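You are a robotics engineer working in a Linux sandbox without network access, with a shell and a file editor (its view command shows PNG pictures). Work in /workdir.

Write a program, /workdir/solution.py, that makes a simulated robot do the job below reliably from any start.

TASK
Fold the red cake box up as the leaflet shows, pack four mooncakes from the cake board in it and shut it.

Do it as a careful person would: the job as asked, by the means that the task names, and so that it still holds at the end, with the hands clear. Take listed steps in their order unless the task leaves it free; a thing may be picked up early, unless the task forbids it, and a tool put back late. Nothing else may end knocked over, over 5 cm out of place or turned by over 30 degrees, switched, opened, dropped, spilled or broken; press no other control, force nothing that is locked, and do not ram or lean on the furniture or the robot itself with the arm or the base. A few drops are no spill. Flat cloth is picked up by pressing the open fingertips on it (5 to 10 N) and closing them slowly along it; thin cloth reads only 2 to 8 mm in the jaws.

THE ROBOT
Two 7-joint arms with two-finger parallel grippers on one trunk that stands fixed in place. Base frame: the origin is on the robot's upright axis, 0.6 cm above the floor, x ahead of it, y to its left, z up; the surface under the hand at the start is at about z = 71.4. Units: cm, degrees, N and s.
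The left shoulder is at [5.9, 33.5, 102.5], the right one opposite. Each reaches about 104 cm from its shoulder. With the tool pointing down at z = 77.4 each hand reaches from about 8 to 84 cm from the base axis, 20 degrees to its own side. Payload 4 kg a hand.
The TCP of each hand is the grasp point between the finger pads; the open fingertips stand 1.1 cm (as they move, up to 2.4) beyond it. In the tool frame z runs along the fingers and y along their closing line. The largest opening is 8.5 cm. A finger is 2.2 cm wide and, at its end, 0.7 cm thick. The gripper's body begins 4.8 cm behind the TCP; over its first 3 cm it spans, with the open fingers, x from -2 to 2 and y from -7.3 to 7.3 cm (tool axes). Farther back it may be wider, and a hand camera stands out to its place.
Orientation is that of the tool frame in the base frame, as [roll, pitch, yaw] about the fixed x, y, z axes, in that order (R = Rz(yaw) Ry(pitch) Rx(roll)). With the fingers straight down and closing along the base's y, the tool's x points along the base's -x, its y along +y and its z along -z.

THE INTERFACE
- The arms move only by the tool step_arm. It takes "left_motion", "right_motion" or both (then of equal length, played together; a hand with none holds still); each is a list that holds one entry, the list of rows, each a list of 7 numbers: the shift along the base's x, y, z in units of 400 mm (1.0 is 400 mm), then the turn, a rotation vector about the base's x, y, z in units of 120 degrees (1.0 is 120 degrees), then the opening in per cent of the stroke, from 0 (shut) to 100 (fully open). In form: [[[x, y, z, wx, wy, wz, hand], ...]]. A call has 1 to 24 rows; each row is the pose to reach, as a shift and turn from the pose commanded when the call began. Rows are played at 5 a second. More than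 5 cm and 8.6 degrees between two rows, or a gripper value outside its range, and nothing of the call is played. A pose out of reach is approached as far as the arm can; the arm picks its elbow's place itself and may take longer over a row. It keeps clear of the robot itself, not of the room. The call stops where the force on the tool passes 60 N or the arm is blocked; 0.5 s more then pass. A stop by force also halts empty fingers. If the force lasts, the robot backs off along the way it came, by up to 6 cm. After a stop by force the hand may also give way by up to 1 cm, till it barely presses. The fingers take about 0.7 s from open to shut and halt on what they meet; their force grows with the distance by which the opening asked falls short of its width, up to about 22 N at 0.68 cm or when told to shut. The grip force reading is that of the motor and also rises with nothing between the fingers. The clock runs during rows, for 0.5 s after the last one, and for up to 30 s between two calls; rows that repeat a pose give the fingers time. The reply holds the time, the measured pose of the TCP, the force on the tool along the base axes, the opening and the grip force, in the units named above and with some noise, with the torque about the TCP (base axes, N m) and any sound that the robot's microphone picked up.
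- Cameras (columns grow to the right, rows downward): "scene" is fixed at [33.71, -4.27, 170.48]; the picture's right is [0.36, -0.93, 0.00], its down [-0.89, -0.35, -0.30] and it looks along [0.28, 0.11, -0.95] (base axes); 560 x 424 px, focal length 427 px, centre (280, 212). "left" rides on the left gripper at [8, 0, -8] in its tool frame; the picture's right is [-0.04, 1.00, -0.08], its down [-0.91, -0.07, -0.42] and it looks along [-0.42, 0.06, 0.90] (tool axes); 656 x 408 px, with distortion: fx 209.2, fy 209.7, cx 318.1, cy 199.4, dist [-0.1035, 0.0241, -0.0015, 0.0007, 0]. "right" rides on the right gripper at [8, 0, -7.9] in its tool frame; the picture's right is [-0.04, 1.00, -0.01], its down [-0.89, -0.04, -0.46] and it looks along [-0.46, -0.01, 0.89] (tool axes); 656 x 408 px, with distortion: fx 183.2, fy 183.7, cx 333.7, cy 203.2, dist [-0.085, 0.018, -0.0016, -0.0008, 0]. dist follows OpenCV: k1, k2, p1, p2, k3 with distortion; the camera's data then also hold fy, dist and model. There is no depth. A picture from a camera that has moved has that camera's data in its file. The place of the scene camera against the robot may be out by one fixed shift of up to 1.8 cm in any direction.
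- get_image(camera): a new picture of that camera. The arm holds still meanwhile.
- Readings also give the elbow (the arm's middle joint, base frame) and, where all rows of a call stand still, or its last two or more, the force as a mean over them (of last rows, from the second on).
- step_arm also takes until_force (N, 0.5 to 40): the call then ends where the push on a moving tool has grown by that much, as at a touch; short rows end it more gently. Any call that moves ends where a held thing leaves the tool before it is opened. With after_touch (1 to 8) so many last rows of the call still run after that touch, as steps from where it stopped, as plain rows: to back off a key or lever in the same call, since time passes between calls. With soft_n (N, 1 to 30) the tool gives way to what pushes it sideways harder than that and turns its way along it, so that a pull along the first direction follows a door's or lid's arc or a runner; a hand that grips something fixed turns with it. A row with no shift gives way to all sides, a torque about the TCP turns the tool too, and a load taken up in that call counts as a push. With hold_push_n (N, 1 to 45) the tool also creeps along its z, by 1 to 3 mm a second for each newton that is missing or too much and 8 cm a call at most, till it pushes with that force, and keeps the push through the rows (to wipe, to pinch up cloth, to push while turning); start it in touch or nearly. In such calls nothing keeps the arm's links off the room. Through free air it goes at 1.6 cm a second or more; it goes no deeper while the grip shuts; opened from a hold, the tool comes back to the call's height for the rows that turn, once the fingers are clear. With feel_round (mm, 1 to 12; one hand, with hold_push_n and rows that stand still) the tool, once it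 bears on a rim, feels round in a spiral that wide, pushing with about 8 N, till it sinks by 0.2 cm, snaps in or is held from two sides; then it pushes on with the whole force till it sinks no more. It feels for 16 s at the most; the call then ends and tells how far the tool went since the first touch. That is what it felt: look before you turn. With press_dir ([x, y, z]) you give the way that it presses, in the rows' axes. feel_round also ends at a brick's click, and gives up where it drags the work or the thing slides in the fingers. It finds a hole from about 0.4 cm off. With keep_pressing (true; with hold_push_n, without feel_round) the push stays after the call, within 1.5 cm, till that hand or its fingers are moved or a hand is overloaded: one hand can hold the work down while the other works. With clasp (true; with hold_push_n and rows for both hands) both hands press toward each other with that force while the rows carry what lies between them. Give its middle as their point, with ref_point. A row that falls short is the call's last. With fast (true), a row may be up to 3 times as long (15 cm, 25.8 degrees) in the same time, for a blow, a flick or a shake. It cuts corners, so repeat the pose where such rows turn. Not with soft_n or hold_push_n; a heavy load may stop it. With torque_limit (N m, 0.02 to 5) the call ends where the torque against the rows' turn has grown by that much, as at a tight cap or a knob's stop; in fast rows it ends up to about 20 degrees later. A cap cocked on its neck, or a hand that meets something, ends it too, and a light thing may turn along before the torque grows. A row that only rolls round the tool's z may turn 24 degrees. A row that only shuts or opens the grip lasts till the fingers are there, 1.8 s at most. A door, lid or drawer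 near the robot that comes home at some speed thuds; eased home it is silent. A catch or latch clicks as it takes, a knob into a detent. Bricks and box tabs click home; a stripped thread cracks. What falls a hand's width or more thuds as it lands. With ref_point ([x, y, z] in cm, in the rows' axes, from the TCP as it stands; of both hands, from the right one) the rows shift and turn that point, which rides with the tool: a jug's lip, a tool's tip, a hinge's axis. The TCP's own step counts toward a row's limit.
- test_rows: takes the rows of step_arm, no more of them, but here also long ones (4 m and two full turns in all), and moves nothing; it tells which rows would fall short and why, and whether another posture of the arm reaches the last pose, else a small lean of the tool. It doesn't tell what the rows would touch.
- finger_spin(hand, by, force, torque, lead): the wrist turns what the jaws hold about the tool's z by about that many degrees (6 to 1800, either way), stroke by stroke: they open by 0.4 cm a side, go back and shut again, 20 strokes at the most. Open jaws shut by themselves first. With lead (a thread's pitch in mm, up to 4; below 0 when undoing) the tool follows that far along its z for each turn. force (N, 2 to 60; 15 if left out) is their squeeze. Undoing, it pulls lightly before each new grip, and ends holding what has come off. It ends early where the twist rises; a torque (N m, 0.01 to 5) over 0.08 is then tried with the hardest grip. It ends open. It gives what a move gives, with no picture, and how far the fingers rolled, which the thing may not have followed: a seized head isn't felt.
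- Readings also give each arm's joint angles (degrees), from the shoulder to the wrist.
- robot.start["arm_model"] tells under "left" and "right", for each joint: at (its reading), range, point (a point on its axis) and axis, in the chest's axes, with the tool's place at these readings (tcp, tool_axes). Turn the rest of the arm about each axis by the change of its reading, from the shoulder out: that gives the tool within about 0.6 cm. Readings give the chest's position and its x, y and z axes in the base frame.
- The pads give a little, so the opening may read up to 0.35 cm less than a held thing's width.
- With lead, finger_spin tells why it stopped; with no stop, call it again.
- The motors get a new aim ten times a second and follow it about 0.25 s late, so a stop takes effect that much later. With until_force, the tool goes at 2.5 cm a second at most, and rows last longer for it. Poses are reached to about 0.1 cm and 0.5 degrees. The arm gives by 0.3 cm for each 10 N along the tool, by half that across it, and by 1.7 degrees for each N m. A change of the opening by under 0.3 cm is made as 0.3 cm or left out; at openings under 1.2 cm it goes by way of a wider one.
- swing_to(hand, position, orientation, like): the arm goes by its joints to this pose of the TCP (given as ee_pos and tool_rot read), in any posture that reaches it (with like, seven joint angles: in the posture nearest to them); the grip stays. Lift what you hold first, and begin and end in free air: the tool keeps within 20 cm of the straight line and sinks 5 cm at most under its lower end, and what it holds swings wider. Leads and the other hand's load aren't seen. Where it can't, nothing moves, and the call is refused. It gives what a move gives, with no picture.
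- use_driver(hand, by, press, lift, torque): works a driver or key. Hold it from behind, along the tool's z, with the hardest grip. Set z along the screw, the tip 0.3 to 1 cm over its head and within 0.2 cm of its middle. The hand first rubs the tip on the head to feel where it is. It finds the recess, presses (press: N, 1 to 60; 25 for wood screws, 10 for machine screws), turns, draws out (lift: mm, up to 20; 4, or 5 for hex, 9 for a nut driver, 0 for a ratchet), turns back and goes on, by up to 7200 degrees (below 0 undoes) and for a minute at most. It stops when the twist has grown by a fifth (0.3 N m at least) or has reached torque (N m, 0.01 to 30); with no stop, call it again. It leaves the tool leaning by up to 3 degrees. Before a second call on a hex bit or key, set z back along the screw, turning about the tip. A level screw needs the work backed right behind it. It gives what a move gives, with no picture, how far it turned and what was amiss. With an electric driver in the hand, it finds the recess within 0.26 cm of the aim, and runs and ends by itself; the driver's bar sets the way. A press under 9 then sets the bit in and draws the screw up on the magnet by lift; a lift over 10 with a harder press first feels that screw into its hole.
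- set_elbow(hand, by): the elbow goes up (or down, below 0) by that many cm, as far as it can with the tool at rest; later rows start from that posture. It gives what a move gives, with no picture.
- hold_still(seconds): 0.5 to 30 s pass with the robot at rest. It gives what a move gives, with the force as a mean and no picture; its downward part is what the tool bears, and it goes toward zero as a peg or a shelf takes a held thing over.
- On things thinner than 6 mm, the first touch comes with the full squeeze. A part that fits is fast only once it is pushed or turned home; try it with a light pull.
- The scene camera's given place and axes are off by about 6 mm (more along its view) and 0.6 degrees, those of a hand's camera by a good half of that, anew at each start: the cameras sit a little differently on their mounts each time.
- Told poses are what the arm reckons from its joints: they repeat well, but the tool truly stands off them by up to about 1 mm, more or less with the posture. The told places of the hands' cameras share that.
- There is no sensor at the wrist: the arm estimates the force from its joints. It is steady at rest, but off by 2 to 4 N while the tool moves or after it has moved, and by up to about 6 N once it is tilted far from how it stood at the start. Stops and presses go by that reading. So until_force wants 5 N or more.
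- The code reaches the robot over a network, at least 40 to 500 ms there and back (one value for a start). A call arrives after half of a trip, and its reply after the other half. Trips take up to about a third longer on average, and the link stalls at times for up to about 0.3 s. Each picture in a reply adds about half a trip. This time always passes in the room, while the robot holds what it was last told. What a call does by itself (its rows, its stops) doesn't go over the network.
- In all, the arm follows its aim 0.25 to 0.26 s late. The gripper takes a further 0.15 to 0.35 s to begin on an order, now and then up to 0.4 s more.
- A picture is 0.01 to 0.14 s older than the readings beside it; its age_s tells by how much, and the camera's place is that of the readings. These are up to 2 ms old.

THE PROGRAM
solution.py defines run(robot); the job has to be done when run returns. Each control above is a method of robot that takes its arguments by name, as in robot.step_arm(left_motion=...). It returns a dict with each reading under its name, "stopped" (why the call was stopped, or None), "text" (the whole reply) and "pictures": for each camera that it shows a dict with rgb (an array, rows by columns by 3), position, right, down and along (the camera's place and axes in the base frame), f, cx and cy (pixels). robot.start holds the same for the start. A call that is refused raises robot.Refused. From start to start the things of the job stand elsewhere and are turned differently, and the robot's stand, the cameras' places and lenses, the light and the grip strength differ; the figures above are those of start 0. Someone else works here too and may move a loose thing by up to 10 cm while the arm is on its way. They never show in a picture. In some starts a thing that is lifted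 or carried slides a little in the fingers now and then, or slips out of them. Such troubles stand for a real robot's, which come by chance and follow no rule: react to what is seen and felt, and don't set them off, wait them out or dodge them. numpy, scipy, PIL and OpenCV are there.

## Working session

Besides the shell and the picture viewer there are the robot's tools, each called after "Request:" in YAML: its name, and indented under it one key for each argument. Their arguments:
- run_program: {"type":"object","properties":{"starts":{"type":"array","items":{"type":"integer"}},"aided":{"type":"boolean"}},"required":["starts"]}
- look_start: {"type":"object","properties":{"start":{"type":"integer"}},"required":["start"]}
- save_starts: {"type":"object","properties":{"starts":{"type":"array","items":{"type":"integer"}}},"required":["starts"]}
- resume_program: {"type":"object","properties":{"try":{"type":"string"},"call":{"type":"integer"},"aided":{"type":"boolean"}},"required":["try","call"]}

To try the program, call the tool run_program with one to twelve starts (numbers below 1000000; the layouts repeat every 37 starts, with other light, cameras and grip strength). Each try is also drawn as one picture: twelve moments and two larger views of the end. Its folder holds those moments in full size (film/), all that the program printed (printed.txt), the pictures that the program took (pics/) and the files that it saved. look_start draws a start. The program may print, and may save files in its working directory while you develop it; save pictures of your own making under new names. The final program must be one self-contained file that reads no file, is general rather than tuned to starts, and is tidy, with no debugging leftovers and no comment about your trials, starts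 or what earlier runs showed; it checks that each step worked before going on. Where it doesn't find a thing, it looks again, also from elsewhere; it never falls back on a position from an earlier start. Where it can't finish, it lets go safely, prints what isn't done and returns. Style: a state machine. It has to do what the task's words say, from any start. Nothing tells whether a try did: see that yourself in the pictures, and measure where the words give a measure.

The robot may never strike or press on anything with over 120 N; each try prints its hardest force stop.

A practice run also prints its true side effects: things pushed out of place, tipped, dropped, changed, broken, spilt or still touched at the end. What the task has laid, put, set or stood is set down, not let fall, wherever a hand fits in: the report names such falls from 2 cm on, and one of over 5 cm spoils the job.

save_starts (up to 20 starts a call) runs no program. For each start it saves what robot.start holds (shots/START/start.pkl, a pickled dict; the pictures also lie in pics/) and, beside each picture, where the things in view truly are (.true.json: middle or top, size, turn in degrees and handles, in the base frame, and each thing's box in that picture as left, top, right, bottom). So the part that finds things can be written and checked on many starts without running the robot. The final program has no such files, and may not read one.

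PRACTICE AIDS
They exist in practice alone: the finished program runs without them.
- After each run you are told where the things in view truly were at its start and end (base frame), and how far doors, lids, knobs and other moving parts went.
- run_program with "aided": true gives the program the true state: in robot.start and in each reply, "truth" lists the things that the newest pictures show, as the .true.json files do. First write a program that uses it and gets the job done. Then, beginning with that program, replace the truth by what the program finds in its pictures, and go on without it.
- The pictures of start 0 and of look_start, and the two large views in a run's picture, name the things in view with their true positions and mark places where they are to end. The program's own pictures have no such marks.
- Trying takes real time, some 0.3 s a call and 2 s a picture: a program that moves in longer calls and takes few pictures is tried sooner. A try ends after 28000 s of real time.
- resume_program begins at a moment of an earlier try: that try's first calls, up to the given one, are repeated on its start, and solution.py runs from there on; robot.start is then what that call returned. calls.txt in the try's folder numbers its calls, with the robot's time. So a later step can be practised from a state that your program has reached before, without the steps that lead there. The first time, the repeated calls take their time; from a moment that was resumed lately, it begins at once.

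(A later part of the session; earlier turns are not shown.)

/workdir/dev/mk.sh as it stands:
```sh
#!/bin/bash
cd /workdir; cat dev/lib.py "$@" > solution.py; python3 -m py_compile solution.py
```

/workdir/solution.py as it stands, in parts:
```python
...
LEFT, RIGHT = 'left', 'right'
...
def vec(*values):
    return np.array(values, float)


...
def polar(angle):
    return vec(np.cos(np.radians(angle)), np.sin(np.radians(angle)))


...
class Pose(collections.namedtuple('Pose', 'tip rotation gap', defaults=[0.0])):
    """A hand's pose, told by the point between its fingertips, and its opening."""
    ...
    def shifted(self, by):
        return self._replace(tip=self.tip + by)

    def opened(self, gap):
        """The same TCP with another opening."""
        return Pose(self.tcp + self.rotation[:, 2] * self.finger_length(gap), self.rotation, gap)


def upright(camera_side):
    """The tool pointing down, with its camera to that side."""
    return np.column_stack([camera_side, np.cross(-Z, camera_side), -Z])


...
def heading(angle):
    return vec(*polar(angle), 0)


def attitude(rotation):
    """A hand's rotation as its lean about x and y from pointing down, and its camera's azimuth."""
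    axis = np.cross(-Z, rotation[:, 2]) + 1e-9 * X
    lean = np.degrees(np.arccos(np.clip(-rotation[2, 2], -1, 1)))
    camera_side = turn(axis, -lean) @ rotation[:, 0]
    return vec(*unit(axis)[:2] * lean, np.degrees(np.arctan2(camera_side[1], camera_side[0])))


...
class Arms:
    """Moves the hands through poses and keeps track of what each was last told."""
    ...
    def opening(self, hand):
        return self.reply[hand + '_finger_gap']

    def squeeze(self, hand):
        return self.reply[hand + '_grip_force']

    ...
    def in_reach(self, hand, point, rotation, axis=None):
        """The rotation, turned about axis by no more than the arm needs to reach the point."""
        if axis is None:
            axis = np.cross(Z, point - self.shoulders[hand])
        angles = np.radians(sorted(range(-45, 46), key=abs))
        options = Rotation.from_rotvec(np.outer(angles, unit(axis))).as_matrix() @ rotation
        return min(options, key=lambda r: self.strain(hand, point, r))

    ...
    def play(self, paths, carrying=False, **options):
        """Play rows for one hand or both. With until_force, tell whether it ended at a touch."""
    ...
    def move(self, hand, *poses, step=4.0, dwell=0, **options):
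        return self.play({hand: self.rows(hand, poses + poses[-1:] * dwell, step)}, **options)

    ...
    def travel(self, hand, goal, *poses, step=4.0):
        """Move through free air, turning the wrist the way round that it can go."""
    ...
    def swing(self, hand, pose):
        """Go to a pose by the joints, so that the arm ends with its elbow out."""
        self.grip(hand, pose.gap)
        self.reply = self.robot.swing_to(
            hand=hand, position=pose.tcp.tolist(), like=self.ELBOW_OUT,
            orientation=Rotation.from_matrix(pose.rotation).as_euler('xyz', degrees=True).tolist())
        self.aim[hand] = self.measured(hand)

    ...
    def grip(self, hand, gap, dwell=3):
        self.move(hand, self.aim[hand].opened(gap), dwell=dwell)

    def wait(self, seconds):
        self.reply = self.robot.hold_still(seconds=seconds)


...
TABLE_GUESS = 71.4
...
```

```bash
cd /workdir && cat /tmp/exp6.py; echo ------; cat src/p8_run.py; echo ------; cat src/p9_dev.py; cat mk.sh; ls /tmp/exp*.py; ls tools
```

```text
def run(robot):
    import pickle
    arms = Arms(robot); LOG = []
    arms.swing(LEFT, Pose(vec(48, 36, TABLE_GUESS + 32), upright(-X)))
    arms.swing(RIGHT, Pose(vec(55, -20, TABLE_GUESS + 32), upright(-X)))
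    t = robot.get_image(camera='right')['truth']
    if isinstance(t, dict): t = t.get('things', t)
    cakes = [q for q in t if q['name'] == 'mooncake']
    r = robot.test_rows(right_motion=[[[0, 0, 0, 0, 0, 0, 50]]]); quick = 'right_finger_gap' in r and 'time_s' in r
    print(quick, list(r)[:8])
    dz = [0.05]
    def rd(r): return r['time_s'], r['right_finger_gap'], r['right_grip_force'], bool(r.get('stopped'))
    def call(gap, moving):
        dz[0] *= -1 if moving else 1
        arms.reply = r = robot.step_arm(right_motion=[[[0, 0, dz[0] / 40 * moving * 3, 0, 0, 0, gap / STROKE * 100]]])
        return rd(r)
    def poll():
        return rd(robot.test_rows(right_motion=[[[0, 0, 0, 0, 0, 0, 50]]]) if quick else robot.hold_still(seconds=0.5))
    for n, q in enumerate(cakes):
        foot = vec(*q['centre'][:2], q['foot_top_z'][0]); D = q['size'][0]
        def pose(az, up=0, gap=D + 1.2):
            rot = arms.in_reach(RIGHT, foot + 9 * Z, upright(heading(az)))
            return Pose(foot + (1.2 + up) * Z + 0.5 * rot[:, 2], rot, D).opened(gap)
        az = max(range(-45, 136, 10), key=lambda a: min(np.linalg.norm(foot[:2] + sg * 3.7 * polar(a + 90) - o['centre'][:2]) for sg in (-1, 1) for o in cakes if o is not q) - abs(a - 45) / 200)
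        arms.travel(RIGHT, pose(az, 9), pose(az), step=2)
        print('cake', n, D)
        def reading(gap, k=2):
            R = [call(gap, 0)] + [poll() for _ in range(k)]; f = np.mean([x[2] for x in R[1:]] + [R[0][2]] * int(abs(R[0][1] - R[1][1]) < .06))
            odd = '{%.2f/%.0f%s}' % (R[0][1], R[0][2], '!' * R[0][3]) if abs(R[0][1] - R[1][1]) > .06 or R[0][3] else ''
            return f, '%02.0f%+.0f/%.1f%s' % (gap % 1 * 100, (R[-1][1] - gap) * 100, f, odd)
        def search():
            out = []
            for gap in np.arange(D + 0.1, D - 0.5, -0.03):
                call(gap + 0.5, 0); f, t = reading(gap); out.append(t)
                if f > 0.5: break
            print(' search', *out); return gap
        if n == 3:
            for k in range(6):
                try: arms.reply = r = robot.finger_spin(hand='right', by=6 if k < 3 else -12, force=4, **({} if k < 3 else {'lead': -1}))
                except robot.Refused as e: print(e); break
                print(' spin', r['time_s'], r['right_finger_gap'], r['right_grip_force'], r['right_ee_pos'], [l for l in r['text'].split('\n') if not l.startswith(('left_', 'right_', 'chest', 'time'))])
                arms.aim[RIGHT] = arms.measured(RIGHT); arms.move(RIGHT, pose(az), step=1)
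            search()
        else:
            gap = search(); out = []
            for k in range(12):
                call(gap + 0.5, 0); a = reading(gap, 1); b = reading(gap - 0.31, 1); out.append(a[1][2:] + '>' + b[1][2:])
                if b[0] < 0.5: break
            print(' two', *out)
        call(D + 1.2, 0); arms.aim[RIGHT] = arms.aim[RIGHT].opened(D + 1.2); arms.aim[RIGHT] = arms.measured(RIGHT)
        arms.move(RIGHT, pose(az, 9), step=2)
    pickle.dump(LOG, open('log.pkl', 'wb'))
    print(' ' * 3000)
------
class Job(Survey, Tray, Lid, Packing):
    """The state machine. A state that meets a setback lets go, looks again and has another try."""

    def states(self):
        return {
            'find the box': self.find_box,
            'feel the table': self.feel_table,
            'map the table': self.map_table,
            'fold one side up': self.fold_first_side,
            'turn the box to the hands': partial(self.slide_box, FOR_WALLS, FOR_FRONT, FOR_LID),
            'fold the other side up': self.fold_second_side,
            'fold the right front ear in': partial(self.fold_ear, RIGHT, 'front'),
            'fold the right back ear in': partial(self.fold_ear, RIGHT, 'back'),
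            'fold the left front ear in': partial(self.fold_ear, LEFT, 'front'),
            'fold the left back ear in': partial(self.fold_ear, LEFT, 'back'),
            'make room for the front': partial(self.slide_box, FOR_FRONT, FOR_LID),
            'fold the front wall up': self.fold_front,
            'roll the inner wall in': self.roll_inner_wall,
            'make room for the lid': partial(self.slide_box, FOR_LID, FOR_PACKING),
            'raise the lid': self.raise_lid,
            'fold the left wing in': partial(self.fold_wing, LEFT),
            'fold the right wing in': partial(self.fold_wing, RIGHT),
            'fold the flap': self.fold_flap,
            'bring the box to the cakes': partial(self.slide_box, FOR_PACKING),
            'pack the cakes': self.pack_cakes,
            'shut the lid': self.shut_lid,
        }

    def run(self):
        actions = self.states()
        order = [*actions, DONE]
        state, setbacks = order[0], 0
        while state != DONE:
            try:
                if self.in_work:
                    self.inspect()
                if actions[state]() != AGAIN:
                    state = order[order.index(state) + 1]
                setbacks, self.in_work = 0, {}
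            except (Setback, self.robot.Refused) as trouble:
                print(f'Setback at "{state}": {trouble}')
                self.let_go()
                setbacks += 1
                if setbacks == TRIES:
                    print('Not done:', '; '.join(order[order.index(state):-1]))
                    return
        print('The box is folded, packed and shut.')


def run(robot):
    Job(robot).run()
------


# ======================= development hooks
import pickle, os, traceback
np.set_printoptions(precision=2, suppress=True, linewidth=220)
TN = {'front wall': 'front', 'wall top': 'rim', 'inner wall': 'inner', 'back wall': 'back', 'lid flap': 'flap', 'left lid wing': 'left wing', 'right lid wing': 'right wing'}
def short(n): return ''.join(w[0] for w in n.split()).upper() if ' ' in n else n[:2]
class Spy:
    def __init__(s, r): s.r = r; s.start = r.start; s.Refused = r.Refused; s.n = 0; s.th = {}; s.cakes = []; s.pics = []; s.log = []
    def __getattr__(s, k):
        def f(**kw):
            rep = getattr(s.r, k)(**kw); s.n += 1
            if k == 'get_image':
                s.pics.append((kw['camera'], s.n, rep['pictures'][kw['camera']]['position']))
                t = rep.get('truth') or []
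                if isinstance(t, dict): t = t.get('things', t)
                s.cakes = [q for q in t if q['name'] == 'mooncake']
                for q in t: n = q['name'].replace('red cake box ', ''); s.th[TN.get(n, n)] = q
            else:
                s.th = {}; s.pics = []
                t = [l for l in rep['text'].split('\n') if not l.startswith(('left_', 'right_', 'chest', 'time'))]
                t = [l for l in t if re.search('stopped|reach|heard|clear|short|block', l)]
                if t: print(f'   [{s.n}] !!', ' | '.join(t)[:260])
            return rep
        return f
def truth_pose(th):
    PIV = {'left side': (-7.65, 0), 'right side': (7.65, 0), 'front': (0, -8.15), 'back': (0, 8.15)}
    m = [v for k, v in PIV.items() if k in th]; w = [th[k]['pivot'][:2] for k in PIV if k in th]
    if 'red cake box' in th: m.append((0, 0)); w.append(th['red cake box']['centre'][:2])
    if len(m) < 2: return None
    m = np.array(m, float); w = np.array(w); mc = m - m.mean(0); wc = w - w.mean(0)
    a = np.degrees(np.arctan2((mc[:, 0] * wc[:, 1] - mc[:, 1] * wc[:, 0]).sum(), (mc * wc).sum()))
    return vec(*(w.mean(0) - turn(Z, a)[:2, :2] @ m.mean(0)), a)
_look = Workplace.look; _agree = View.agreement; AG = []
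def agreement(v, b): a = _agree(v, b); AG.append(a); return a
View.agreement = agreement
def look(self, *hands, **kw):
    r = self.robot; prior = self.box; AG.clear(); r.pics = []; loose = set(self.loose)
    try: return _look(self, *hands, **kw)
    finally:
        tp = truth_pose(r.th); b = self.box; ang = {k: v['now'] for k, v in r.th.items() if 'now' in v}
        err = '' if tp is None else 'err %s %.1f' % ((b.pose - tp)[:2] @ b.axes[:2, :2], wrap(b['yaw'] - tp[2]))
        show = [k for k in PANELS if k in (kw.get('folds') or ()) or abs(ang.get(k, b[k]) - b[k]) > 8]
        print(f' [{r.n}] look', ''.join(h[0] for h in hands), np.round(b.pose, 1), err, 'ag', np.round(AG, 2), ' '.join(f"{short(k)}={b[k]:.0f}/{ang.get(k, np.nan):.0f}" for k in show), ('TILT %s' % r.th['red cake box']['tilt']) if r.th.get('red cake box', {}).get('tilt') else '')
        r.log.append(dict(n=r.n, pics=r.pics, prior=prior.state, fit=b.state, kw=kw, loose=loose, pose=tp, ang=ang, mounts=dict(self.mounts), levels=dict(self.red_levels)))
Workplace.look = look
_see = Packing.see_cakes
def see_cakes(self):
    r = self.robot; r.pics = []; got = _see(self); T = [vec(*q['centre']) for q in r.cakes]; txt = []
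    for c in got:
        q = min(r.cakes, key=lambda q: np.linalg.norm(q['centre'][:2] - c.foot[:2]), default=None)
        txt.append('%s' % np.round(c.foot, 1) if q is None else '%s dD%.1f' % (np.round(c.foot - vec(*q['centre'][:2], q['foot_top_z'][0]), 1), 2 * c.radius - q['size'][0]))
    print(f' [{r.n}] cakes {len(got)}/{len(T)}', ' '.join(txt), 'IN', *[np.round((t - self.box.origin) @ self.box.axes, 1) for t in T if self.in_box(t)])
    r.log.append(dict(n=r.n, pics=r.pics, fit=self.box.state, cakes=r.cakes, sample=self.sample_cake and tuple(self.sample_cake), mounts=dict(self.mounts), levels=dict(self.red_levels)))
    if CHEAT: got += [Cake(vec(*q['centre'][:2], q['foot_top_z'][0]), 2.3) for q in r.cakes if self.in_box(vec(*q['centre'])) and all(np.linalg.norm(q['centre'][:2] - c.foot[:2]) > 2 for c in got)]
    return got
Packing.see_cakes = see_cakes
CHEAT = False
_play = Arms.play
PEEK = set(); NOW = [0]; SHOWN = {}; JOB = []
def play(self, paths, **kw):
    try: return _play(self, paths, **kw)
    finally:
        r = self.robot; b = JOB[0].box
        for h in paths:
            g = self.give(h); q = self.reply[h + '_joint angles']; tip = self.measured(h).tip
            if b: tip, g = (tip - b.origin) @ b.axes, g @ b.axes
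            print(f'      .[{r.n}] {h[0]}', np.round(tip, 1), 'give', g, 'gap', self.opening(h), self.reply[h + '_grip_force'], '# q', np.round(q).astype(int), 'el', np.round(self.reply[h + '_elbow']).astype(int))
        if NOW[0] in PEEK and tip[2] < 10:
            r.get_image(camera=h); t = r.th.get('red cake box', {}); tp = truth_pose(r.th)
            print('      >', '' if tp is None else np.round(np.r_[(tp - b.pose)[:2] @ b.axes[:2, :2], wrap(tp[2] - b['yaw'])], 1), t.get('tilt') or '', ' '.join(f"{short(k)}={v['now']:.0f}" for k, v in sorted(r.th.items()) if 'now' in v and abs(v['now'] - SHOWN.get(k, 0)) > 1.5 and not SHOWN.update({k: v['now']})))
Arms.play = play
_states = Job.states
def states(self):
    acts = _states(self); out = {}
    for i, (k, f) in enumerate(acts.items()):
        def g(i=i, k=k, f=f):
            print(f'=== {i} {k} (after call {self.robot.n})'); snap(self, i); NOW[0] = i
            try: res = f()
            except Setback:
                if i in PEEK: raise RuntimeError(traceback.format_exc().split('\n')[-2]) from None
                raise
            if 'calib' in k or 'map' in k: print('   mounts', self.mounts, self.red_levels, 'z %.2f' % self.box['z'], self.robot.th.get('red cake box', {}).get('centre'), 'edge', self.table.edge)
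            return res
        if FROM <= i <= TO: out[k] = g
    return out
def snap(self, i):
    d = {k: v for k, v in vars(self).items() if k not in ('robot', 'arms', 'box', 'table', 'sample_cake')}
    if not os.path.exists(f'state{i}.pkl'): pickle.dump((d, self.box and self.box.state, self.table and vars(self.table), self.robot.n), open(f'state{i}.pkl', 'wb'))
Job.states = states
def run(robot):
    global FROM, TO, STATE
    spy = Spy(robot); job = Job(spy); JOB.append(job)
    if ':' in STATE:
        def off(c):
            n = pickle.load(open(f'/workdir/runs/{c[0]}/state{c[1]}.pkl', 'rb'))[3]
            t = [float(l.split()[1]) for l in open(f'/workdir/runs/{c[0]}/calls.txt') if l.split()[0] == str(n)]
            return abs(t[0] - robot.start['time_s'])
        c = min((c.split(':') for c in STATE.split(',')), key=off); STATE, FROM, TO = c[0], int(c[1]), int(c[2])
    if STATE:
        d, b, t, spy.n = pickle.load(open(f'/workdir/runs/{STATE}/state{FROM}.pkl', 'rb')); vars(job).update(d); job.box = Box(**b)
        job.in_work = globals().get('IN_WORK', {}) if off((STATE, FROM)) > 1 else job.in_work
        if t: job.table = TableMap.__new__(TableMap); vars(job.table).update(t)
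    try: job.run(); snap(job, TO + 1); print('=== end after call', spy.n)
    except Exception: t = traceback.format_exc().split('\n'); print(*t[-2 if 'Setback' in t[-2] else -7:], sep='\n')
    finally:
        pickle.dump(spy.log, open('looks.pkl', 'wb')); print(' ' * 3000)
#!/bin/bash
# mk.sh            -> final program ; mk.sh FROM TO [STATE] [TRIES] -> with dev hooks
cd /workdir
if [ -z "$1" ]; then cat src/p[0-8]_*.py > solution.py; else cat src/p[0-9]_*.py > solution.py; echo "FROM, TO, STATE = $1, $2, '$3'" >> solution.py; echo "PEEK = [$4]" >> solution.py; fi
python3 -m py_compile solution.py
/tmp/exp.py
/tmp/exp2.py
/tmp/exp3.py
/tmp/exp4.py
/tmp/exp5.py
/tmp/exp6.py
board.py
cam.py
grips.py
jumps.py
last.sh
log.sh
maps.py
mont.py
orthoall.py
ov.py
peek.sh
polls.py
polls2.py
sub.py
sum.sh
t_blank.py
t_cake.py
t_loose.py
t_map.py
t_plan.py
truth.py
```

```bash
cd /workdir && ls runs 2>/dev/null | tail -20; ls; cat tools/polls2.py; cat tools/jumps.py
```

```text
072_start52
072_start58
073_start52
073_start55
073_start58
074_start5
074_start52
074_start55
074_start58
075_start52
075_start58
076_start28
076_start43
077_start28
077_start43
078_start28
078_start43
079_start43
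079_start55
079_start58
__pycache__
dev
mk.sh
pics
runs
shots
solution.py
src
start0
t_in.py
tools
v
import pickle,glob,sys,numpy as np
from scipy import ndimage
def width(im):
    g=im.astype(float); rows=g[120:150].mean(0); c=ndimage.gaussian_filter1d(np.log(rows[:,0]+6)-np.log(rows[:,2]+6),1)
    return c
def shift(a,b):
    # half-gap change in px from correlation of the outer finger regions
    out=[]
    for sl,sg in((slice(8,50),-1),(slice(150,192),1)):
        A=a[110:178].astype(float).mean(-1);B=b[110:178].astype(float).mean(-1)
        S=np.arange(-8,8.01,.25); e=[np.abs(ndimage.shift(A,(0,s),order=1,mode='nearest')-B)[:,sl].mean() for s in S]; out.append(sg*S[np.argmin(e)])
    return sum(out)
for d in sorted(glob.glob(f'runs/{sys.argv[1]}_*/log.pkl')):
    L=pickle.load(open(d,'rb')); print('##',d,len(L)); last=None; line=''
    for n,up,D,gap,t0,R in L:
        a,b,P=R; s=[shift(P[-1][1],p[1]) for p in P[:-1]]
        if (n,up)!=last: print(line); line=f'{n} {up}: '; last=(n,up)
        if abs(a[1]-b[1])>.06 or a[3] or np.abs(s).max()>1: line+='{%.1fs%+.0f/%.0f%s>%+.0f/%.1f %s} '%(a[0]-t0,(a[1]-gap)*100,a[2],'!'*a[3],(b[1]-gap)*100,b[2],' '.join('%.0f'%x for x in s))
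        else: line+='%.1fs%+.0f/%.1f '%(a[0]-t0,(a[1]-gap)*100,(a[2]+b[2])/2)
    print(line)
import re,sys,glob,numpy as np
for d in sorted(glob.glob(f'/workdir/runs/{sys.argv[1]}_*')):
    print('\n##',d[14:],end='')
    for l in open(d+'/printed.txt'):
        if l.startswith('cake'): print('\n',l.split()[-1],end=': ')
        m=re.match(r'(\d\.\d\d)>',l)
        if m:
            e=np.array(re.findall(r'(\d\.\d\d)/(\d+\.\d)',l),float); a=float(m[1])
            print('%s%+d/%.1f%s%s'%(m[1][2:],round((e[:,0].mean()-a)*100),e[:,1].mean(),'!' if '!' in l else '','~' if np.ptp(e[:,1])>1.5 else ''),end=' ')
```

```bash
cd /workdir && cat > /tmp/exp7.py <<'EOF'

def run(robot):
    arms = Arms(robot)
    arms.swing(LEFT, Pose(vec(48, 36, TABLE_GUESS + 32), upright(-X)))
    arms.swing(RIGHT, Pose(vec(55, -20, TABLE_GUESS + 32), upright(-X)))
    def truth():
        t = robot.get_image(camera='right')['truth']
        if isinstance(t, dict): t = t.get('things', t)
        return [q for q in t if q['name'] == 'mooncake']
    cakes = truth()
    for n, q in enumerate(cakes):
        foot = vec(*q['centre'][:2], q['foot_top_z'][0]); D = q['size'][0]
        def now():
            c = min(truth(), key=lambda c: np.linalg.norm(c['centre'][:2] - foot[:2]))
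            return c['foot_top_z'][0] - foot[2], c['size'], np.round(c['centre'][:2] - foot[:2], 1)
        def pose(az, up=0, gap=D + 1.2, off=0):
            rot = arms.in_reach(RIGHT, foot + 9 * Z, upright(heading(az)))
            return Pose(foot + 1.3 * Z + (0.5 - up) * rot[:, 2] + off * rot[:, 1], rot, D).opened(gap)
        az = max(range(-45, 136, 10), key=lambda a: min(3, min(np.linalg.norm(foot[:2] + sg * 3.7 * polar(a + 90) - o['centre'][:2]) - 2.5 for sg in (-1, 1) for o in cakes if o is not q)) - abs(a - 45) / 200 - 5 * abs(pose(a).rotation[2, 1]))
        arms.travel(RIGHT, pose(az, 9), pose(az), step=2)
        print('cake', n, q['size'], 'lean', np.round(attitude(pose(az).rotation)))
        arms.move(RIGHT, pose(az, 0, D + 0.2), dwell=2)
        def feel(gap):
            f = [arms.squeeze(RIGHT)]; arms.wait(0.5); f.append(arms.squeeze(RIGHT))
            return '%+.0f:%+.0f/%.1f' % ((gap - D) * 100, (arms.opening(RIGHT) - gap) * 100, np.mean(f)), np.mean(f)
        def slide(gap, off=0):
            arms.move(RIGHT, arms.aim[RIGHT].opened(D + 0.6), dwell=3)
            arms.move(RIGHT, pose(az, 2.6, D + 0.6, off), pose(az, 2.6, D + 0.6, off), pose(az, 2.6, gap, off), dwell=3)
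            arms.move(RIGHT, pose(az, 0, gap, off), step=0.5)
            return feel(gap)
        out = []
        if n in (0, 1):
            for gap in np.arange(D + 0.08, D - 0.4, -0.11):
                t, f = slide(gap)
                if f > 0.3:
                    arms.move(RIGHT, pose(az, 1.5, gap), step=0.5, dwell=10); t += ' z%.1f' % now()[0]; arms.move(RIGHT, pose(az, 0, gap), step=0.5)
                out.append(t)
                if f > 4: break
            print(' search', *out, now()); out = []
            for k in range(10): out.append(slide(D - 0.25)[0])
        elif n == 2:
            for k in range(25):
                arms.move(RIGHT, pose(az, 0, D + 0.2), dwell=3)
                arms.play({RIGHT: [pose(az, 0, D - 0.3)], LEFT: [arms.aim[LEFT].shifted(Z * 4 * (-1) ** k)]}, until_force=35)
                t, f = feel(D - 0.3); out.append(t[4:])
                if f < 0.4: break
        else:
            for k in range(8):
                arms.move(RIGHT, pose(az, 0, D + 0.7), dwell=3); arms.move(RIGHT, pose(az, 0, D + 0.15), dwell=3)
                out.append(slide(D - 0.25, 0.04 * k)[0]); out.append(now()[1][::2])
        print(' rep', *out, now())
        arms.grip(RIGHT, D + 1.2)
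        arms.move(RIGHT, pose(az, 9), step=2)
    print(' ' * 3000)
EOF
cat src/p[0-7]_*.py /tmp/exp7.py > solution.py && python3 -m py_compile solution.py
```

```text
(no output)
```

Request:
run_program:
  starts: [43,58,55,52]
  aided: true

```text
start 43: the program ran to its end; ended at 420 s after 259 calls; force stops 0; side effects: mooncake broken; picture: runs/080_start43/film.png
truly, at the start (base frame, cm): red cake box middle [41.6, 7.5, 73.0], turned -85.0 degrees; mooncake middle [47.8, -14.3, 75.3], turned -154.0 degrees; red cake box inside top [41.7, 7.5, 73.2], turned -85.0 degrees; mooncake middle [45.4, -22.1, 75.3], turned 77.0 degrees; mooncake middle [54.1, -25.5, 75.3], turned -159.0 degrees; mooncake middle [56.1, -18.9, 75.3], turned -130.0 degrees; cake board middle [51.4, -20.3, 73.5], turned -97.0 degrees; red cake box left back ear middle [51.0, 18.1, 73.0], turned to 0.0 degrees (shut 90.0, open 0.0); red cake box back wall middle [51.9, 8.4, 73.0], turned to -0.0 degrees (shut 90.0, open 0.0); red cake box left lid wing middle [61.2, 18.0, 73.0], turned to 0.0 degrees (shut 90.0, open 0.0); red cake box left side middle [40.8, 17.3, 73.0], turned to 0.0 degrees (shut 90.0, open 0.0); red cake box lid middle [61.6, 9.2, 73.0], turned to 0.0 degrees (shut 90.0, open 0.0); red cake box right back ear middle [52.6, -1.4, 73.0], turned to 0.0 degrees (shut 90.0, open 0.0); red cake box right lid wing middle [62.7, 0.4, 73.0], turned to 0.0 degrees (shut 90.0, open 0.0); red cake box lid flap middle [70.9, 10.0, 73.0], turned to 0.0 degrees (shut 90.0, open 0.0); red cake box right side middle [42.4, -2.3, 73.0], turned to 0.0 degrees (shut 90.0, open 0.0)
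truly, at the end (base frame, cm): red cake box middle [41.6, 7.5, 73.0], turned -85.0 degrees; mooncake middle [47.9, -14.2, 75.3], turned -147.0 degrees; red cake box inside top [41.7, 7.5, 73.2], turned -85.0 degrees; mooncake middle [45.4, -22.1, 75.3], turned 78.0 degrees; mooncake middle [54.1, -25.5, 75.3], turned -159.0 degrees; mooncake middle [56.4, -19.1, 75.3], turned -124.0 degrees; cake board middle [51.4, -20.3, 73.5], turned -97.0 degrees; red cake box right back ear middle [52.6, -1.4, 73.0], turned to 0.0 degrees (shut 90.0, open 0.0); red cake box right lid wing middle [62.7, 0.4, 73.0], turned to 0.0 degrees (shut 90.0, open 0.0); red cake box right side middle [42.4, -2.3, 73.0], turned to 0.0 degrees (shut 90.0, open 0.0); red cake box back wall middle [51.9, 8.4, 73.0], turned to -0.0 degrees (shut 90.0, open 0.0); red cake box lid middle [61.6, 9.2, 73.0], turned to 0.0 degrees (shut 90.0, open 0.0); red cake box right front ear middle [31.9, -3.1, 73.0], turned to -0.0 degrees (shut 90.0, open 0.0); red cake box lid flap middle [70.9, 10.0, 73.0], turned to 0.0 degrees (shut 90.0, open 0.0); cake box leaflet middle [89.9, -7.2, 86.1], turned -96.0 degrees; red cake box left back ear middle [51.0, 18.1, 73.0], turned to 0.0 degrees (shut 90.0, open 0.0)
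truly, parts that move: red cake box left back ear turns from 90 (shut) to 0 (open) degrees: 0 at the start, 0 to 0 on the way, 0 at the end; red cake box back wall turns from 90 (shut) to 0 (open) degrees: -0 at the start, -0 to -0 on the way, -0 at the end; red cake box left lid wing turns from 90 (shut) to 0 (open) degrees: 0 at the start, 0 to 0 on the way, 0 at the end; red cake box left side turns from 90 (shut) to 0 (open) degrees: 0 at the start, 0 to 0 on the way, 0 at the end; red cake box lid turns from 90 (shut) to 0 (open) degrees: 0 at the start, 0 to 0 on the way, 0 at the end; red cake box right back ear turns from 90 (shut) to 0 (open) degrees: 0 at the start, 0 to 0 on the way, 0 at the end; red cake box right lid wing turns from 90 (shut) to 0 (open) degrees: 0 at the start, 0 to 0 on the way, 0 at the end; red cake box lid flap turns from 90 (shut) to 0 (open) degrees: 0 at the start, 0 to 0 on the way, 0 at the end

start 58: the program ran to its end; ended at 384 s after 213 calls; force stops 0; side effects: mooncake broken; mooncake broken; mooncake broken; picture: runs/080_start58/film.png
truly, at the start (base frame, cm): red cake box middle [53.5, 0.3, 71.7], turned -69.0 degrees; mooncake middle [49.8, -31.0, 74.1], turned 31.0 degrees; red cake box inside top [53.7, 0.4, 71.8], turned -69.0 degrees; mooncake middle [47.7, -20.6, 74.1], turned 11.0 degrees; mooncake middle [59.9, -28.0, 74.1], turned -124.0 degrees; mooncake middle [57.5, -21.7, 74.1], turned -175.0 degrees; red cake box front wall middle [43.9, -3.4, 71.7], turned to -0.0 degrees (shut 90.0, open 0.0); red cake box left front ear middle [40.2, 5.7, 71.7], turned to -0.0 degrees (shut 90.0, open 0.0); red cake box left side middle [50.0, 9.5, 71.7], turned to 0.0 degrees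 (shut 90.0, open 0.0); red cake box wall top middle [41.5, -4.3, 71.7], turned to -0.0 degrees (shut 90.0, open 0.0); red cake box inner wall middle [39.3, -5.2, 71.7], turned to 0.0 degrees (shut 90.0, open 0.0); red cake box right front ear middle [47.2, -12.6, 71.7], turned to -0.0 degrees (shut 90.0, open 0.0); red cake box right side middle [57.0, -8.8, 71.7], turned to 0.0 degrees (shut 90.0, open 0.0); red cake box left back ear middle [59.6, 13.1, 71.7], turned to 0.0 degrees (shut 90.0, open 0.0); red cake box back wall middle [63.1, 4.0, 71.7], turned to -0.0 degrees (shut 90.0, open 0.0); red cake box right back ear middle [66.6, -5.1, 71.7], turned to 0.0 degrees (shut 90.0, open 0.0)
truly, at the end (base frame, cm): red cake box middle [53.5, 0.3, 71.7], turned -69.0 degrees; mooncake middle [51.9, -27.6, 74.1], turned 30.0 degrees; red cake box inside top [53.7, 0.4, 71.8], turned -69.0 degrees; mooncake middle [48.0, -20.2, 73.9], turned 12.0 degrees; mooncake middle [60.0, -27.9, 74.1], turned -124.0 degrees; mooncake middle [57.8, -21.5, 73.6], turned -180.0 degrees; cake board middle [54.3, -24.3, 72.1], turned -88.0 degrees; red cake box right side middle [57.0, -8.8, 71.7], turned to 0.0 degrees (shut 90.0, open 0.0); red cake box right front ear middle [47.2, -12.6, 71.7], turned to -0.0 degrees (shut 90.0, open 0.0); red cake box right back ear middle [66.6, -5.1, 71.7], turned to 0.0 degrees (shut 90.0, open 0.0); red cake box front wall middle [43.9, -3.4, 71.7], turned to -0.0 degrees (shut 90.0, open 0.0); red cake box wall top middle [41.5, -4.3, 71.7], turned to -0.0 degrees (shut 90.0, open 0.0); red cake box inner wall middle [39.3, -5.2, 71.7], turned to 0.0 degrees (shut 90.0, open 0.0); red cake box back wall middle [63.1, 4.0, 71.7],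 turned to -0.0 degrees (shut 90.0, open 0.0); red cake box right lid wing middle [75.7, -0.6, 71.7], turned to 0.0 degrees (shut 90.0, open 0.0); red cake box left side middle [50.0, 9.5, 71.7], turned to 0.0 degrees (shut 90.0, open 0.0)
truly, parts that move: red cake box front wall turns from 90 (shut) to 0 (open) degrees: -0 at the start, -0 to -0 on the way, -0 at the end; red cake box left front ear turns from 90 (shut) to 0 (open) degrees: -0 at the start, -0 to -0 on the way, -0 at the end; red cake box left side turns from 90 (shut) to 0 (open) degrees: 0 at the start, 0 to 0 on the way, 0 at the end; red cake box wall top turns from 90 (shut) to 0 (open) degrees: -0 at the start, -0 to -0 on the way, -0 at the end; red cake box inner wall turns from 90 (shut) to 0 (open) degrees: 0 at the start, 0 to 0 on the way, 0 at the end; red cake box right front ear turns from 90 (shut) to 0 (open) degrees: -0 at the start, -0 to -0 on the way, -0 at the end; red cake box right side turns from 90 (shut) to 0 (open) degrees: 0 at the start, 0 to 0 on the way, 0 at the end; red cake box left back ear turns from 90 (shut) to 0 (open) degrees: 0 at the start, 0 to 0 on the way, 0 at the end

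start 55: the program ran to its end; ended at 562 s after 284 calls; force stops 0; side effects: none; picture: runs/080_start55/film.png
truly, at the start (base frame, cm): red cake box middle [55.1, 5.8, 72.1], turned -116.0 degrees; mooncake middle [64.8, -29.5, 74.4], turned -26.0 degrees; red cake box inside top [55.2, 5.8, 72.3], turned -116.0 degrees; mooncake middle [53.8, -31.3, 74.4], turned 52.0 degrees; mooncake middle [61.1, -22.9, 74.4], turned 24.0 degrees; mooncake middle [51.8, -24.7, 74.4], turned 12.0 degrees; red cake box front wall middle [45.8, 10.5, 72.1], turned to -0.0 degrees (shut 90.0, open 0.0); red cake box left side middle [59.5, 14.6, 72.1], turned to 0.0 degrees (shut 90.0, open 0.0); red cake box wall top middle [43.6, 11.6, 72.1], turned to -0.0 degrees (shut 90.0, open 0.0); red cake box left front ear middle [50.0, 19.3, 72.1], turned to -0.0 degrees (shut 90.0, open 0.0); red cake box inner wall middle [41.4, 12.7, 72.1], turned to 0.0 degrees (shut 90.0, open 0.0); red cake box right side middle [50.7, -2.9, 72.1], turned to 0.0 degrees (shut 90.0, open 0.0); red cake box back wall middle [64.3, 1.2, 72.1], turned to -0.0 degrees (shut 90.0, open 0.0); red cake box right front ear middle [41.3, 1.8, 72.1], turned to -0.0 degrees (shut 90.0, open 0.0); red cake box left back ear middle [68.6, 10.0, 72.1], turned to 0.0 degrees (shut 90.0, open 0.0); red cake box right back ear middle [59.9, -7.5, 72.1], turned to 0.0 degrees (shut 90.0, open 0.0)
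truly, at the end (base frame, cm): red cake box middle [55.1, 5.8, 72.1], turned -116.0 degrees; mooncake middle [58.1, -27.8, 74.4], turned 51.0 degrees; red cake box inside top [55.2, 5.8, 72.3], turned -116.0 degrees; mooncake middle [64.9, -29.6, 74.4], turned -26.0 degrees; mooncake middle [61.2, -22.8, 74.4], turned 23.0 degrees; mooncake middle [52.0, -24.9, 74.4], turned 19.0 degrees; cake board middle [58.2, -27.1, 72.6], turned 9.0 degrees; red cake box right back ear middle [59.9, -7.5, 72.1], turned to 0.0 degrees (shut 90.0, open 0.0); red cake box right side middle [50.7, -2.9, 72.1], turned to 0.0 degrees (shut 90.0, open 0.0); red cake box right lid wing middle [69.4, -11.2, 72.1], turned to 0.0 degrees (shut 90.0, open 0.0); red cake box right front ear middle [41.3, 1.8, 72.1], turned to -0.0 degrees (shut 90.0, open 0.0); red cake box back wall middle [64.3, 1.2, 72.1], turned to -0.0 degrees (shut 90.0, open 0.0); red cake box lid middle [73.1, -3.1, 72.1], turned to 0.0 degrees (shut 90.0, open 0.0); red cake box lid flap middle [81.5, -7.3, 72.1], turned to 0.0 degrees (shut 90.0, open 0.0); red cake box front wall middle [45.8, 10.5, 72.1], turned to -0.0 degrees (shut 90.0, open 0.0); red cake box wall top middle [43.6, 11.6, 72.1], turned to -0.0 degrees (shut 90.0, open 0.0)
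truly, parts that move: red cake box front wall turns from 90 (shut) to 0 (open) degrees: -0 at the start, -0 to -0 on the way, -0 at the end; red cake box left side turns from 90 (shut) to 0 (open) degrees: 0 at the start, 0 to 0 on the way, 0 at the end; red cake box wall top turns from 90 (shut) to 0 (open) degrees: -0 at the start, -0 to -0 on the way, -0 at the end; red cake box left front ear turns from 90 (shut) to 0 (open) degrees: -0 at the start, -0 to -0 on the way, -0 at the end; red cake box inner wall turns from 90 (shut) to 0 (open) degrees: 0 at the start, 0 to 0 on the way, 0 at the end; red cake box right side turns from 90 (shut) to 0 (open) degrees: 0 at the start, 0 to 0 on the way, 0 at the end; red cake box back wall turns from 90 (shut) to 0 (open) degrees: -0 at the start, -0 to -0 on the way, -0 at the end; red cake box right front ear turns from 90 (shut) to 0 (open) degrees: -0 at the start, -0 to -0 on the way, -0 at the end

start 52: the program ran to its end; ended at 457 s after 268 calls; force stops 0; side effects: mooncake broken; picture: runs/080_start52/film.png
truly, at the start (base frame, cm): red cake box middle [53.7, 18.7, 72.9], turned -61.0 degrees; mooncake middle [58.8, -10.7, 75.1], turned 23.0 degrees; red cake box inside top [53.8, 18.7, 73.0], turned -61.0 degrees; mooncake middle [54.5, -16.5, 75.1], turned -153.0 degrees; mooncake middle [60.1, -19.4, 75.1], turned 116.0 degrees; mooncake middle [67.5, -9.9, 75.1], turned -42.0 degrees; red cake box front wall middle [44.7, 13.6, 72.9], turned to -0.0 degrees (shut 90.0, open 0.0); red cake box left side middle [48.9, 27.2, 72.9], turned to 0.0 degrees (shut 90.0, open 0.0); cake board middle [61.0, -14.1, 73.3], turned -120.0 degrees; red cake box wall top middle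 [42.5, 12.4, 72.9], turned to 0.0 degrees (shut 90.0, open 0.0); red cake box right side middle [58.5, 10.1, 72.9], turned to 0.0 degrees (shut 90.0, open 0.0); red cake box left front ear middle [39.7, 22.1, 72.9], turned to -0.0 degrees (shut 90.0, open 0.0); red cake box back wall middle [62.7, 23.7, 72.9], turned to -0.0 degrees (shut 90.0, open 0.0); red cake box inner wall middle [40.4, 11.2, 72.9], turned to 0.0 degrees (shut 90.0, open 0.0); red cake box right front ear middle [49.3, 5.0, 72.9], turned to -0.0 degrees (shut 90.0, open 0.0); red cake box left back ear middle [57.9, 32.2, 72.9], turned to 0.0 degrees (shut 90.0, open 0.0)
truly, at the end (base frame, cm): red cake box middle [53.7, 18.7, 72.9], turned -61.0 degrees; mooncake middle [61.0, -10.6, 75.1], turned 24.0 degrees; red cake box inside top [53.8, 18.7, 73.0], turned -61.0 degrees; mooncake middle [55.6, -16.1, 75.1], turned -156.0 degrees; mooncake middle [60.9, -19.2, 75.1], turned 114.0 degrees; mooncake middle [68.8, -8.9, 75.1], turned -43.0 degrees; cake board middle [61.9, -13.5, 73.3], turned -121.0 degrees; red cake box right side middle [58.5, 10.1, 72.9], turned to 0.0 degrees (shut 90.0, open 0.0); red cake box right front ear middle [49.3, 5.0, 72.9], turned to -0.0 degrees (shut 90.0, open 0.0); red cake box right back ear middle [67.4, 15.1, 72.9], turned to 0.0 degrees (shut 90.0, open 0.0); red cake box right lid wing middle [75.8, 20.9, 72.9], turned to 0.0 degrees (shut 90.0, open 0.0); red cake box front wall middle [44.7, 13.6, 72.9], turned to -0.0 degrees (shut 90.0, open 0.0); red cake box wall top middle [42.5, 12.4, 72.9], turned to 0.0 degrees (shut 90.0, open 0.0); red cake box back wall middle [62.7, 23.7, 72.9], turned to -0.0 degrees (shut 90.0, open 0.0); red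 cake box inner wall middle [40.4, 11.2, 72.9], turned to 0.0 degrees (shut 90.0, open 0.0); red cake box left side middle [48.9, 27.2, 72.9], turned to 0.0 degrees (shut 90.0, open 0.0)
truly, parts that move: red cake box front wall turns from 90 (shut) to 0 (open) degrees: -0 at the start, -0 to -0 on the way, -0 at the end; red cake box left side turns from 90 (shut) to 0 (open) degrees: 0 at the start, 0 to 0 on the way, 0 at the end; red cake box wall top turns from 90 (shut) to 0 (open) degrees: 0 at the start, 0 to 0 on the way, 0 at the end; red cake box right side turns from 90 (shut) to 0 (open) degrees: 0 at the start, 0 to 0 on the way, 0 at the end; red cake box left front ear turns from 90 (shut) to 0 (open) degrees: -0 at the start, -0 to -0 on the way, -0 at the end; red cake box back wall turns from 90 (shut) to 0 (open) degrees: -0 at the start, -0 to -0 on the way, -0 at the end; red cake box inner wall turns from 90 (shut) to 0 (open) degrees: 0 at the start, 0 to 0 on the way, 0 at the end; red cake box right front ear turns from 90 (shut) to 0 (open) degrees: -0 at the start, -0 to -0 on the way, -0 at the end
```

```bash
cd /workdir && for d in runs/080_*; do echo "## $d"; sed 's/ *$//' $d/printed.txt | head -20; done
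```

```text
## runs/080_start43
cake 0 [4.9, 4.9, 2.4] lean [ 0.  0. 45.]
 search +8:+4/0.1 -3:+1/0.1 -14:+3/0.7 z1.5 -25:-6/1.4 z1.5 -36:-2/1.9 z1.5 (np.float64(0.0), [4.9, 4.9, 2.4], array([0.1, 0. ]))
 rep -25:+7/0.8 -25:+0/1.1 -25:+0/1.0 -25:+4/1.3 -25:+4/1.1 -25:+7/1.5 -25:+7/1.2 -25:+7/1.0 -25:+0/1.5 -25:+0/1.4 (np.float64(0.0), [4.9, 4.9, 2.4], array([0.1, 0.1]))
cake 1 [4.9, 4.9, 2.4] lean [ 0.  0. 45.]
 search +8:+7/0.0 -3:-2/0.1 -14:-1/1.1 z1.4 -25:+4/0.8 z1.4 -36:+5/0.7 z1.4 (np.float64(0.0), [4.9, 4.9, 2.4], array([0., 0.]))
 rep -25:+7/0.9 -25:+0/1.6 -25:+4/1.1 -25:+4/0.6 -25:+4/1.4 -25:+7/0.8 -25:+7/1.2 -25:+7/0.4 -25:+0/1.5 -25:+0/0.6 (np.float64(0.0), [4.9, 4.9, 2.4], array([0., 0.]))
cake 2 [4.9, 4.9, 2.4] lean [ 0.  0. 45.]
 rep -5/2.3 -5/2.4 -8/3.9 +5/1.6 +5/1.4 -1/2.8 -1/2.1 +5/1.5 -5/2.5 -5/3.0 -5/3.1 -5/0.0 (np.float64(0.0), [4.9, 4.9, 2.4], array([0., 0.]))
cake 3 [4.9, 4.9, 2.4] lean [ 0.  0. 45.]
 rep -25:+10/1.4 [4.9, 2.4] -25:+7/1.2 [4.9, 2.4] -25:+7/0.9 [4.9, 2.4] -25:+7/0.7 [4.9, 2.4] -25:+7/1.0 [4.9, 2.4] -25:+0/0.9 [4.9, 2.4] -25:+4/1.3 [4.9, 2.4] -25:+4/0.5 [4.9, 2.4] (np.float64(0.0), [4.9, 4.9, 2.4], array([ 0.3, -0.2]))

## runs/080_start52
cake 0 [4.8, 4.8, 2.6] lean [ 0.  0. 45.]
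 search +8:+3/0.1 -3:+7/1.1 z1.4 -14:+10/5.5 z0.1 (np.float64(-0.10000000000000853), [4.8, 4.8, 2.6], array([ 0. , -0.1]))
 rep -25:+13/5.3 -25:+18/8.5 -25:+13/6.1 -25:+18/5.3 -25:+18/9.9 -25:+21/10.1 -25:+13/10.2 -25:+13/8.9 -25:+8/6.9 -25:+13/6.9 (np.float64(-0.10000000000000853), [4.8, 4.8, 2.6], array([1.1, 0. ]))
cake 1 [4.8, 4.8, 2.6] lean [0. 0. 5.]
 search +8:+1/0.1 -3:+7/4.5 z1.0 (np.float64(-0.10000000000000853), [4.8, 4.8, 2.6], array([0.1, 0. ]))
 rep -25:+18/6.3 -25:+8/6.6 -25:+18/6.2 -25:+0/28.6 -25:+0/1.2 -25:+0/0.2 -25:+0/0.1 -25:+0/0.0 -25:+0/0.1 -25:+0/0.1 (np.float64(-0.10000000000000853), [4.8, 4.8, 2.6], array([0.5, 0.1]))
cake 2 [4.8, 4.8, 2.6] lean [  0.   0. -15.]
 rep +13/10.8 +13/10.2 +13/10.1 +13/10.0 +13/9.5 +18/9.4 +18/9.4 +18/9.1 +18/9.5 +18/9.2 +18/8.9 +18/9.1 +18/9.2 +18/9.4 +18/8.8 +18/8.8 +18/9.0 +18/9.4 +13/9.3 +18/9.3 +18/9.1 +18/8.8 +13/9.2 +13/9.2 +18/9.6 (np.float64(0.0), [4.8, 4.8, 2.6], array([ 0.1, -0.1]))
cake 3 [4.8, 4.8, 2.6] lean [ 0.  0. 45.]
 rep -25:+13/4.7 [4.8, 2.6] -25:+8/5.6 [4.8, 2.6] -25:+13/4.8 [4.8, 2.6] -25:+13/4.6 [4.8, 2.6] -25:+13/6.3 [4.8, 2.6] -25:+5/6.7 [4.8, 2.6] -25:+13/5.4 [4.8, 2.6] -25:+18/5.6 [4.8, 2.6] (np.float64(-0.10000000000000853), [4.8, 4.8, 2.6], array([1.3, 1. ]))

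## runs/080_start55
cake 0 [4.9, 4.9, 2.6] lean [ 0.  0. 75.]
 search +8:+2/0.1 -3:+5/0.1 -14:+4/0.0 -25:+7/0.9 z1.2 -36:+18/3.5 z1.2 (np.float64(0.0), [4.9, 4.9, 2.6], array([0.1, 0. ]))
 rep -25:+11/2.2 -25:+11/2.3 -25:+7/1.6 -25:+11/0.9 -25:+11/2.6 -25:+7/1.4 -25:+7/0.2 -25:+11/2.0 -25:+7/1.4 -25:+11/0.8 (np.float64(0.0), [4.9, 4.9, 2.6], array([ 0. , -0.1]))
cake 1 [4.9, 4.9, 2.6] lean [ 0.  0. 75.]
 search +8:+6/0.1 -3:-3/0.2 -14:-4/0.0 -25:-1/0.1 -36:-2/0.0 (np.float64(0.0), [4.9, 4.9, 2.6], array([4.1, 3.6]))
 rep -25:-1/0.1 -25:-1/0.1 -25:-1/0.1 -25:-1/0.1 -25:-1/0.1 -25:-1/0.1 -25:-5/0.1 -25:-5/0.1 -25:-5/0.1 -25:-5/0.0 (np.float64(0.0), [4.9, 4.9, 2.6], array([4.1, 3.6]))
cake 2 [4.9, 4.9, 2.6] lean [ 0.  0. 75.]
 rep +12/1.3 +7/1.5 +7/1.8 +7/2.0 +7/1.9 +7/1.8 +7/2.2 +7/2.1 +7/2.2 +7/1.8 +7/1.8 +7/1.8 +7/2.3 +7/1.9 +7/2.4 +7/2.2 +7/2.4 +7/2.0 +7/1.9 +7/1.6 +7/1.9 +7/1.9 +7/2.3 +7/1.7 +7/1.9 (np.float64(0.0), [4.9, 4.9, 2.6], array([0. , 0.1]))
cake 3 [4.9, 4.9, 2.6] lean [ 0.  0. 75.]
 rep -25:+19/2.9 [4.9, 2.6] -25:+11/4.9 [4.9, 2.6] -25:+7/2.2 [4.9, 2.6] -25:+7/1.1 [4.9, 2.6] -25:+7/1.9 [4.9, 2.6] -25:+7/1.1 [4.9, 2.6] -25:+11/2.8 [4.9, 2.6] -25:+7/1.0 [4.9, 2.6] (np.float64(0.0), [4.9, 4.9, 2.6], array([ 0.2, -0.2]))

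## runs/080_start58
cake 0 [4.8, 4.8, 2.6] lean [ 0.  0. 45.]
 search +8:+0/0.1 -3:+4/0.1 -14:+1/0.1 -25:+5/0.1 -36:+4/0.1 (np.float64(0.0), [4.8, 4.8, 2.6], array([2. , 3.3]))
 rep -25:+5/0.1 -25:+5/0.1 -25:+5/0.1 -25:+5/0.1 -25:+5/0.1 -25:+5/0.1 -25:+5/0.1 -25:+5/0.1 -25:+5/0.1 -25:+5/0.1 (np.float64(0.0), [4.8, 4.8, 2.6], array([2. , 3.3]))
cake 1 [4.8, 4.8, 2.6] lean [ 0.  0. 45.]
 search +8:+0/0.1 -3:+4/0.1 -14:+5/2.5 z1.1 -25:+9/8.4 z0.3 (np.float64(-0.20000000000000284), [4.8, 4.8, 2.6], array([ 0. , -0.1]))
 rep -25:+12/5.8 -25:+12/10.1 -25:+5/0.8 -25:+1/0.6 -25:+12/8.0 -25:+1/4.0 -25:+1/3.5 -25:+12/8.0 -25:+5/5.3 -25:+5/5.0 (np.float64(-0.5), [4.8, 4.8, 2.6], array([0.3, 0.4]))
cake 2 [4.8, 4.8, 2.6] lean [ 0.  0. 75.]
 rep -5/4.0 -2/0.2 (np.float64(0.0), [4.8, 4.8, 2.6], array([0.1, 0.1]))
cake 3 [4.8, 4.8, 2.6] lean [ 0.  0. 75.]
 rep -25:+16/5.7 [4.8, 2.6] -25:+1/1.4 [4.8, 2.6] -25:+9/5.2 [4.8, 2.6] -25:+9/4.5 [4.8, 2.6] -25:+9/5.7 [4.8, 2.6] -25:+9/3.8 [4.8, 2.6] -25:+9/6.3 [4.8, 2.6] -25:-3/1.1 [4.8, 2.6] (np.float64(-1.0), [4.8, 4.8, 2.6], array([0.3, 0.2]))
```

```bash
cd /workdir && cat > /tmp/exp8.py <<'EOF'

def run(robot):
    arms = Arms(robot)
    arms.swing(LEFT, Pose(vec(48, 36, TABLE_GUESS + 32), upright(-X)))
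    arms.swing(RIGHT, Pose(vec(55, -20, TABLE_GUESS + 32), upright(-X)))
    print('strength', arms.squeeze(RIGHT))
    def truth():
        t = robot.get_image(camera='right')['truth']
        if isinstance(t, dict): t = t.get('things', t)
        return [q for q in t if q['name'] == 'mooncake']
    cakes = truth()
    for n, q in enumerate(cakes):
        foot = vec(*q['centre'][:2], q['foot_top_z'][0]); D = q['size'][0]
        def now():
            c = min(truth(), key=lambda c: np.linalg.norm(c['centre'][:2] - foot[:2]))
            return vec(*c['centre'][:2], c['foot_top_z'][0])
        def pose(az, up=0, gap=D + 1.2, off=0):
            rot = arms.in_reach(RIGHT, foot + 9 * Z, upright(heading(az)))
            return Pose(foot + (1.3 + up) * Z + 0.5 * rot[:, 2] - off * X, rot, D).opened(gap)
        az = max(range(-45, 136, 10), key=lambda a: min(3, min(np.linalg.norm(foot[:2] + sg * 3.7 * polar(a + 90) - o['centre'][:2]) - 2.5 for sg in (-1, 1) for o in cakes if o is not q)) - abs(a - 45) / 200 - 5 * abs(pose(a).rotation[2, 1]))
        arms.travel(RIGHT, pose(az, 9), pose(az, 3.5), step=3)
        moved = now() - foot; foot = now()
        arms.travel(RIGHT, pose(az, 3.5), pose(az), step=1)
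        print('cake', n, q['size'], 'lean', np.round(attitude(pose(az).rotation)), 'moved', np.round(moved, 1))
        top = D + 0.15
        for k in range(6):
            out = []
            for gap in np.arange(top, D - 0.8, -0.03):
                arms.move(RIGHT, pose(az, 0, gap + 0.5), pose(az, 0, gap), dwell=2)
                f = [arms.squeeze(RIGHT)]; o = arms.opening(RIGHT)
                if f[0] > 0.25:
                    arms.wait(0.5); f.append(arms.squeeze(RIGHT))
                    out.append('%+.0f:%+.0f/%.1f,%.1f' % ((gap - D) * 100, (arms.opening(RIGHT) - D) * 100, *f))
                if np.mean(f) > 0.45: break
            top = gap + 0.12
            arms.move(RIGHT, pose(az, 4, gap), step=1)
            z1 = now()[2] - foot[2]
            if z1 > 3.3: arms.move(RIGHT, pose(az + 30, 5, gap, 10), pose(az, 4, gap), step=2.5)
            z2 = now()[2] - foot[2]
            print('  ', *out, 'z %.1f %.1f' % (z1, z2))
            if z2 < 1:
                foot = now(); arms.move(RIGHT, pose(az, 4), dwell=2)
            else:
                arms.move(RIGHT, pose(az, 4 - z2, gap), step=0.8); arms.grip(RIGHT, D + 1.2)
            arms.move(RIGHT, pose(az), step=1)
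            if gap < D - 0.4: break
        arms.move(RIGHT, pose(az, 9), step=2)
    print(' ' * 3000)
EOF
cat src/p[0-7]_*.py /tmp/exp8.py > solution.py && python3 -m py_compile solution.py
```

```text
(no output)
```

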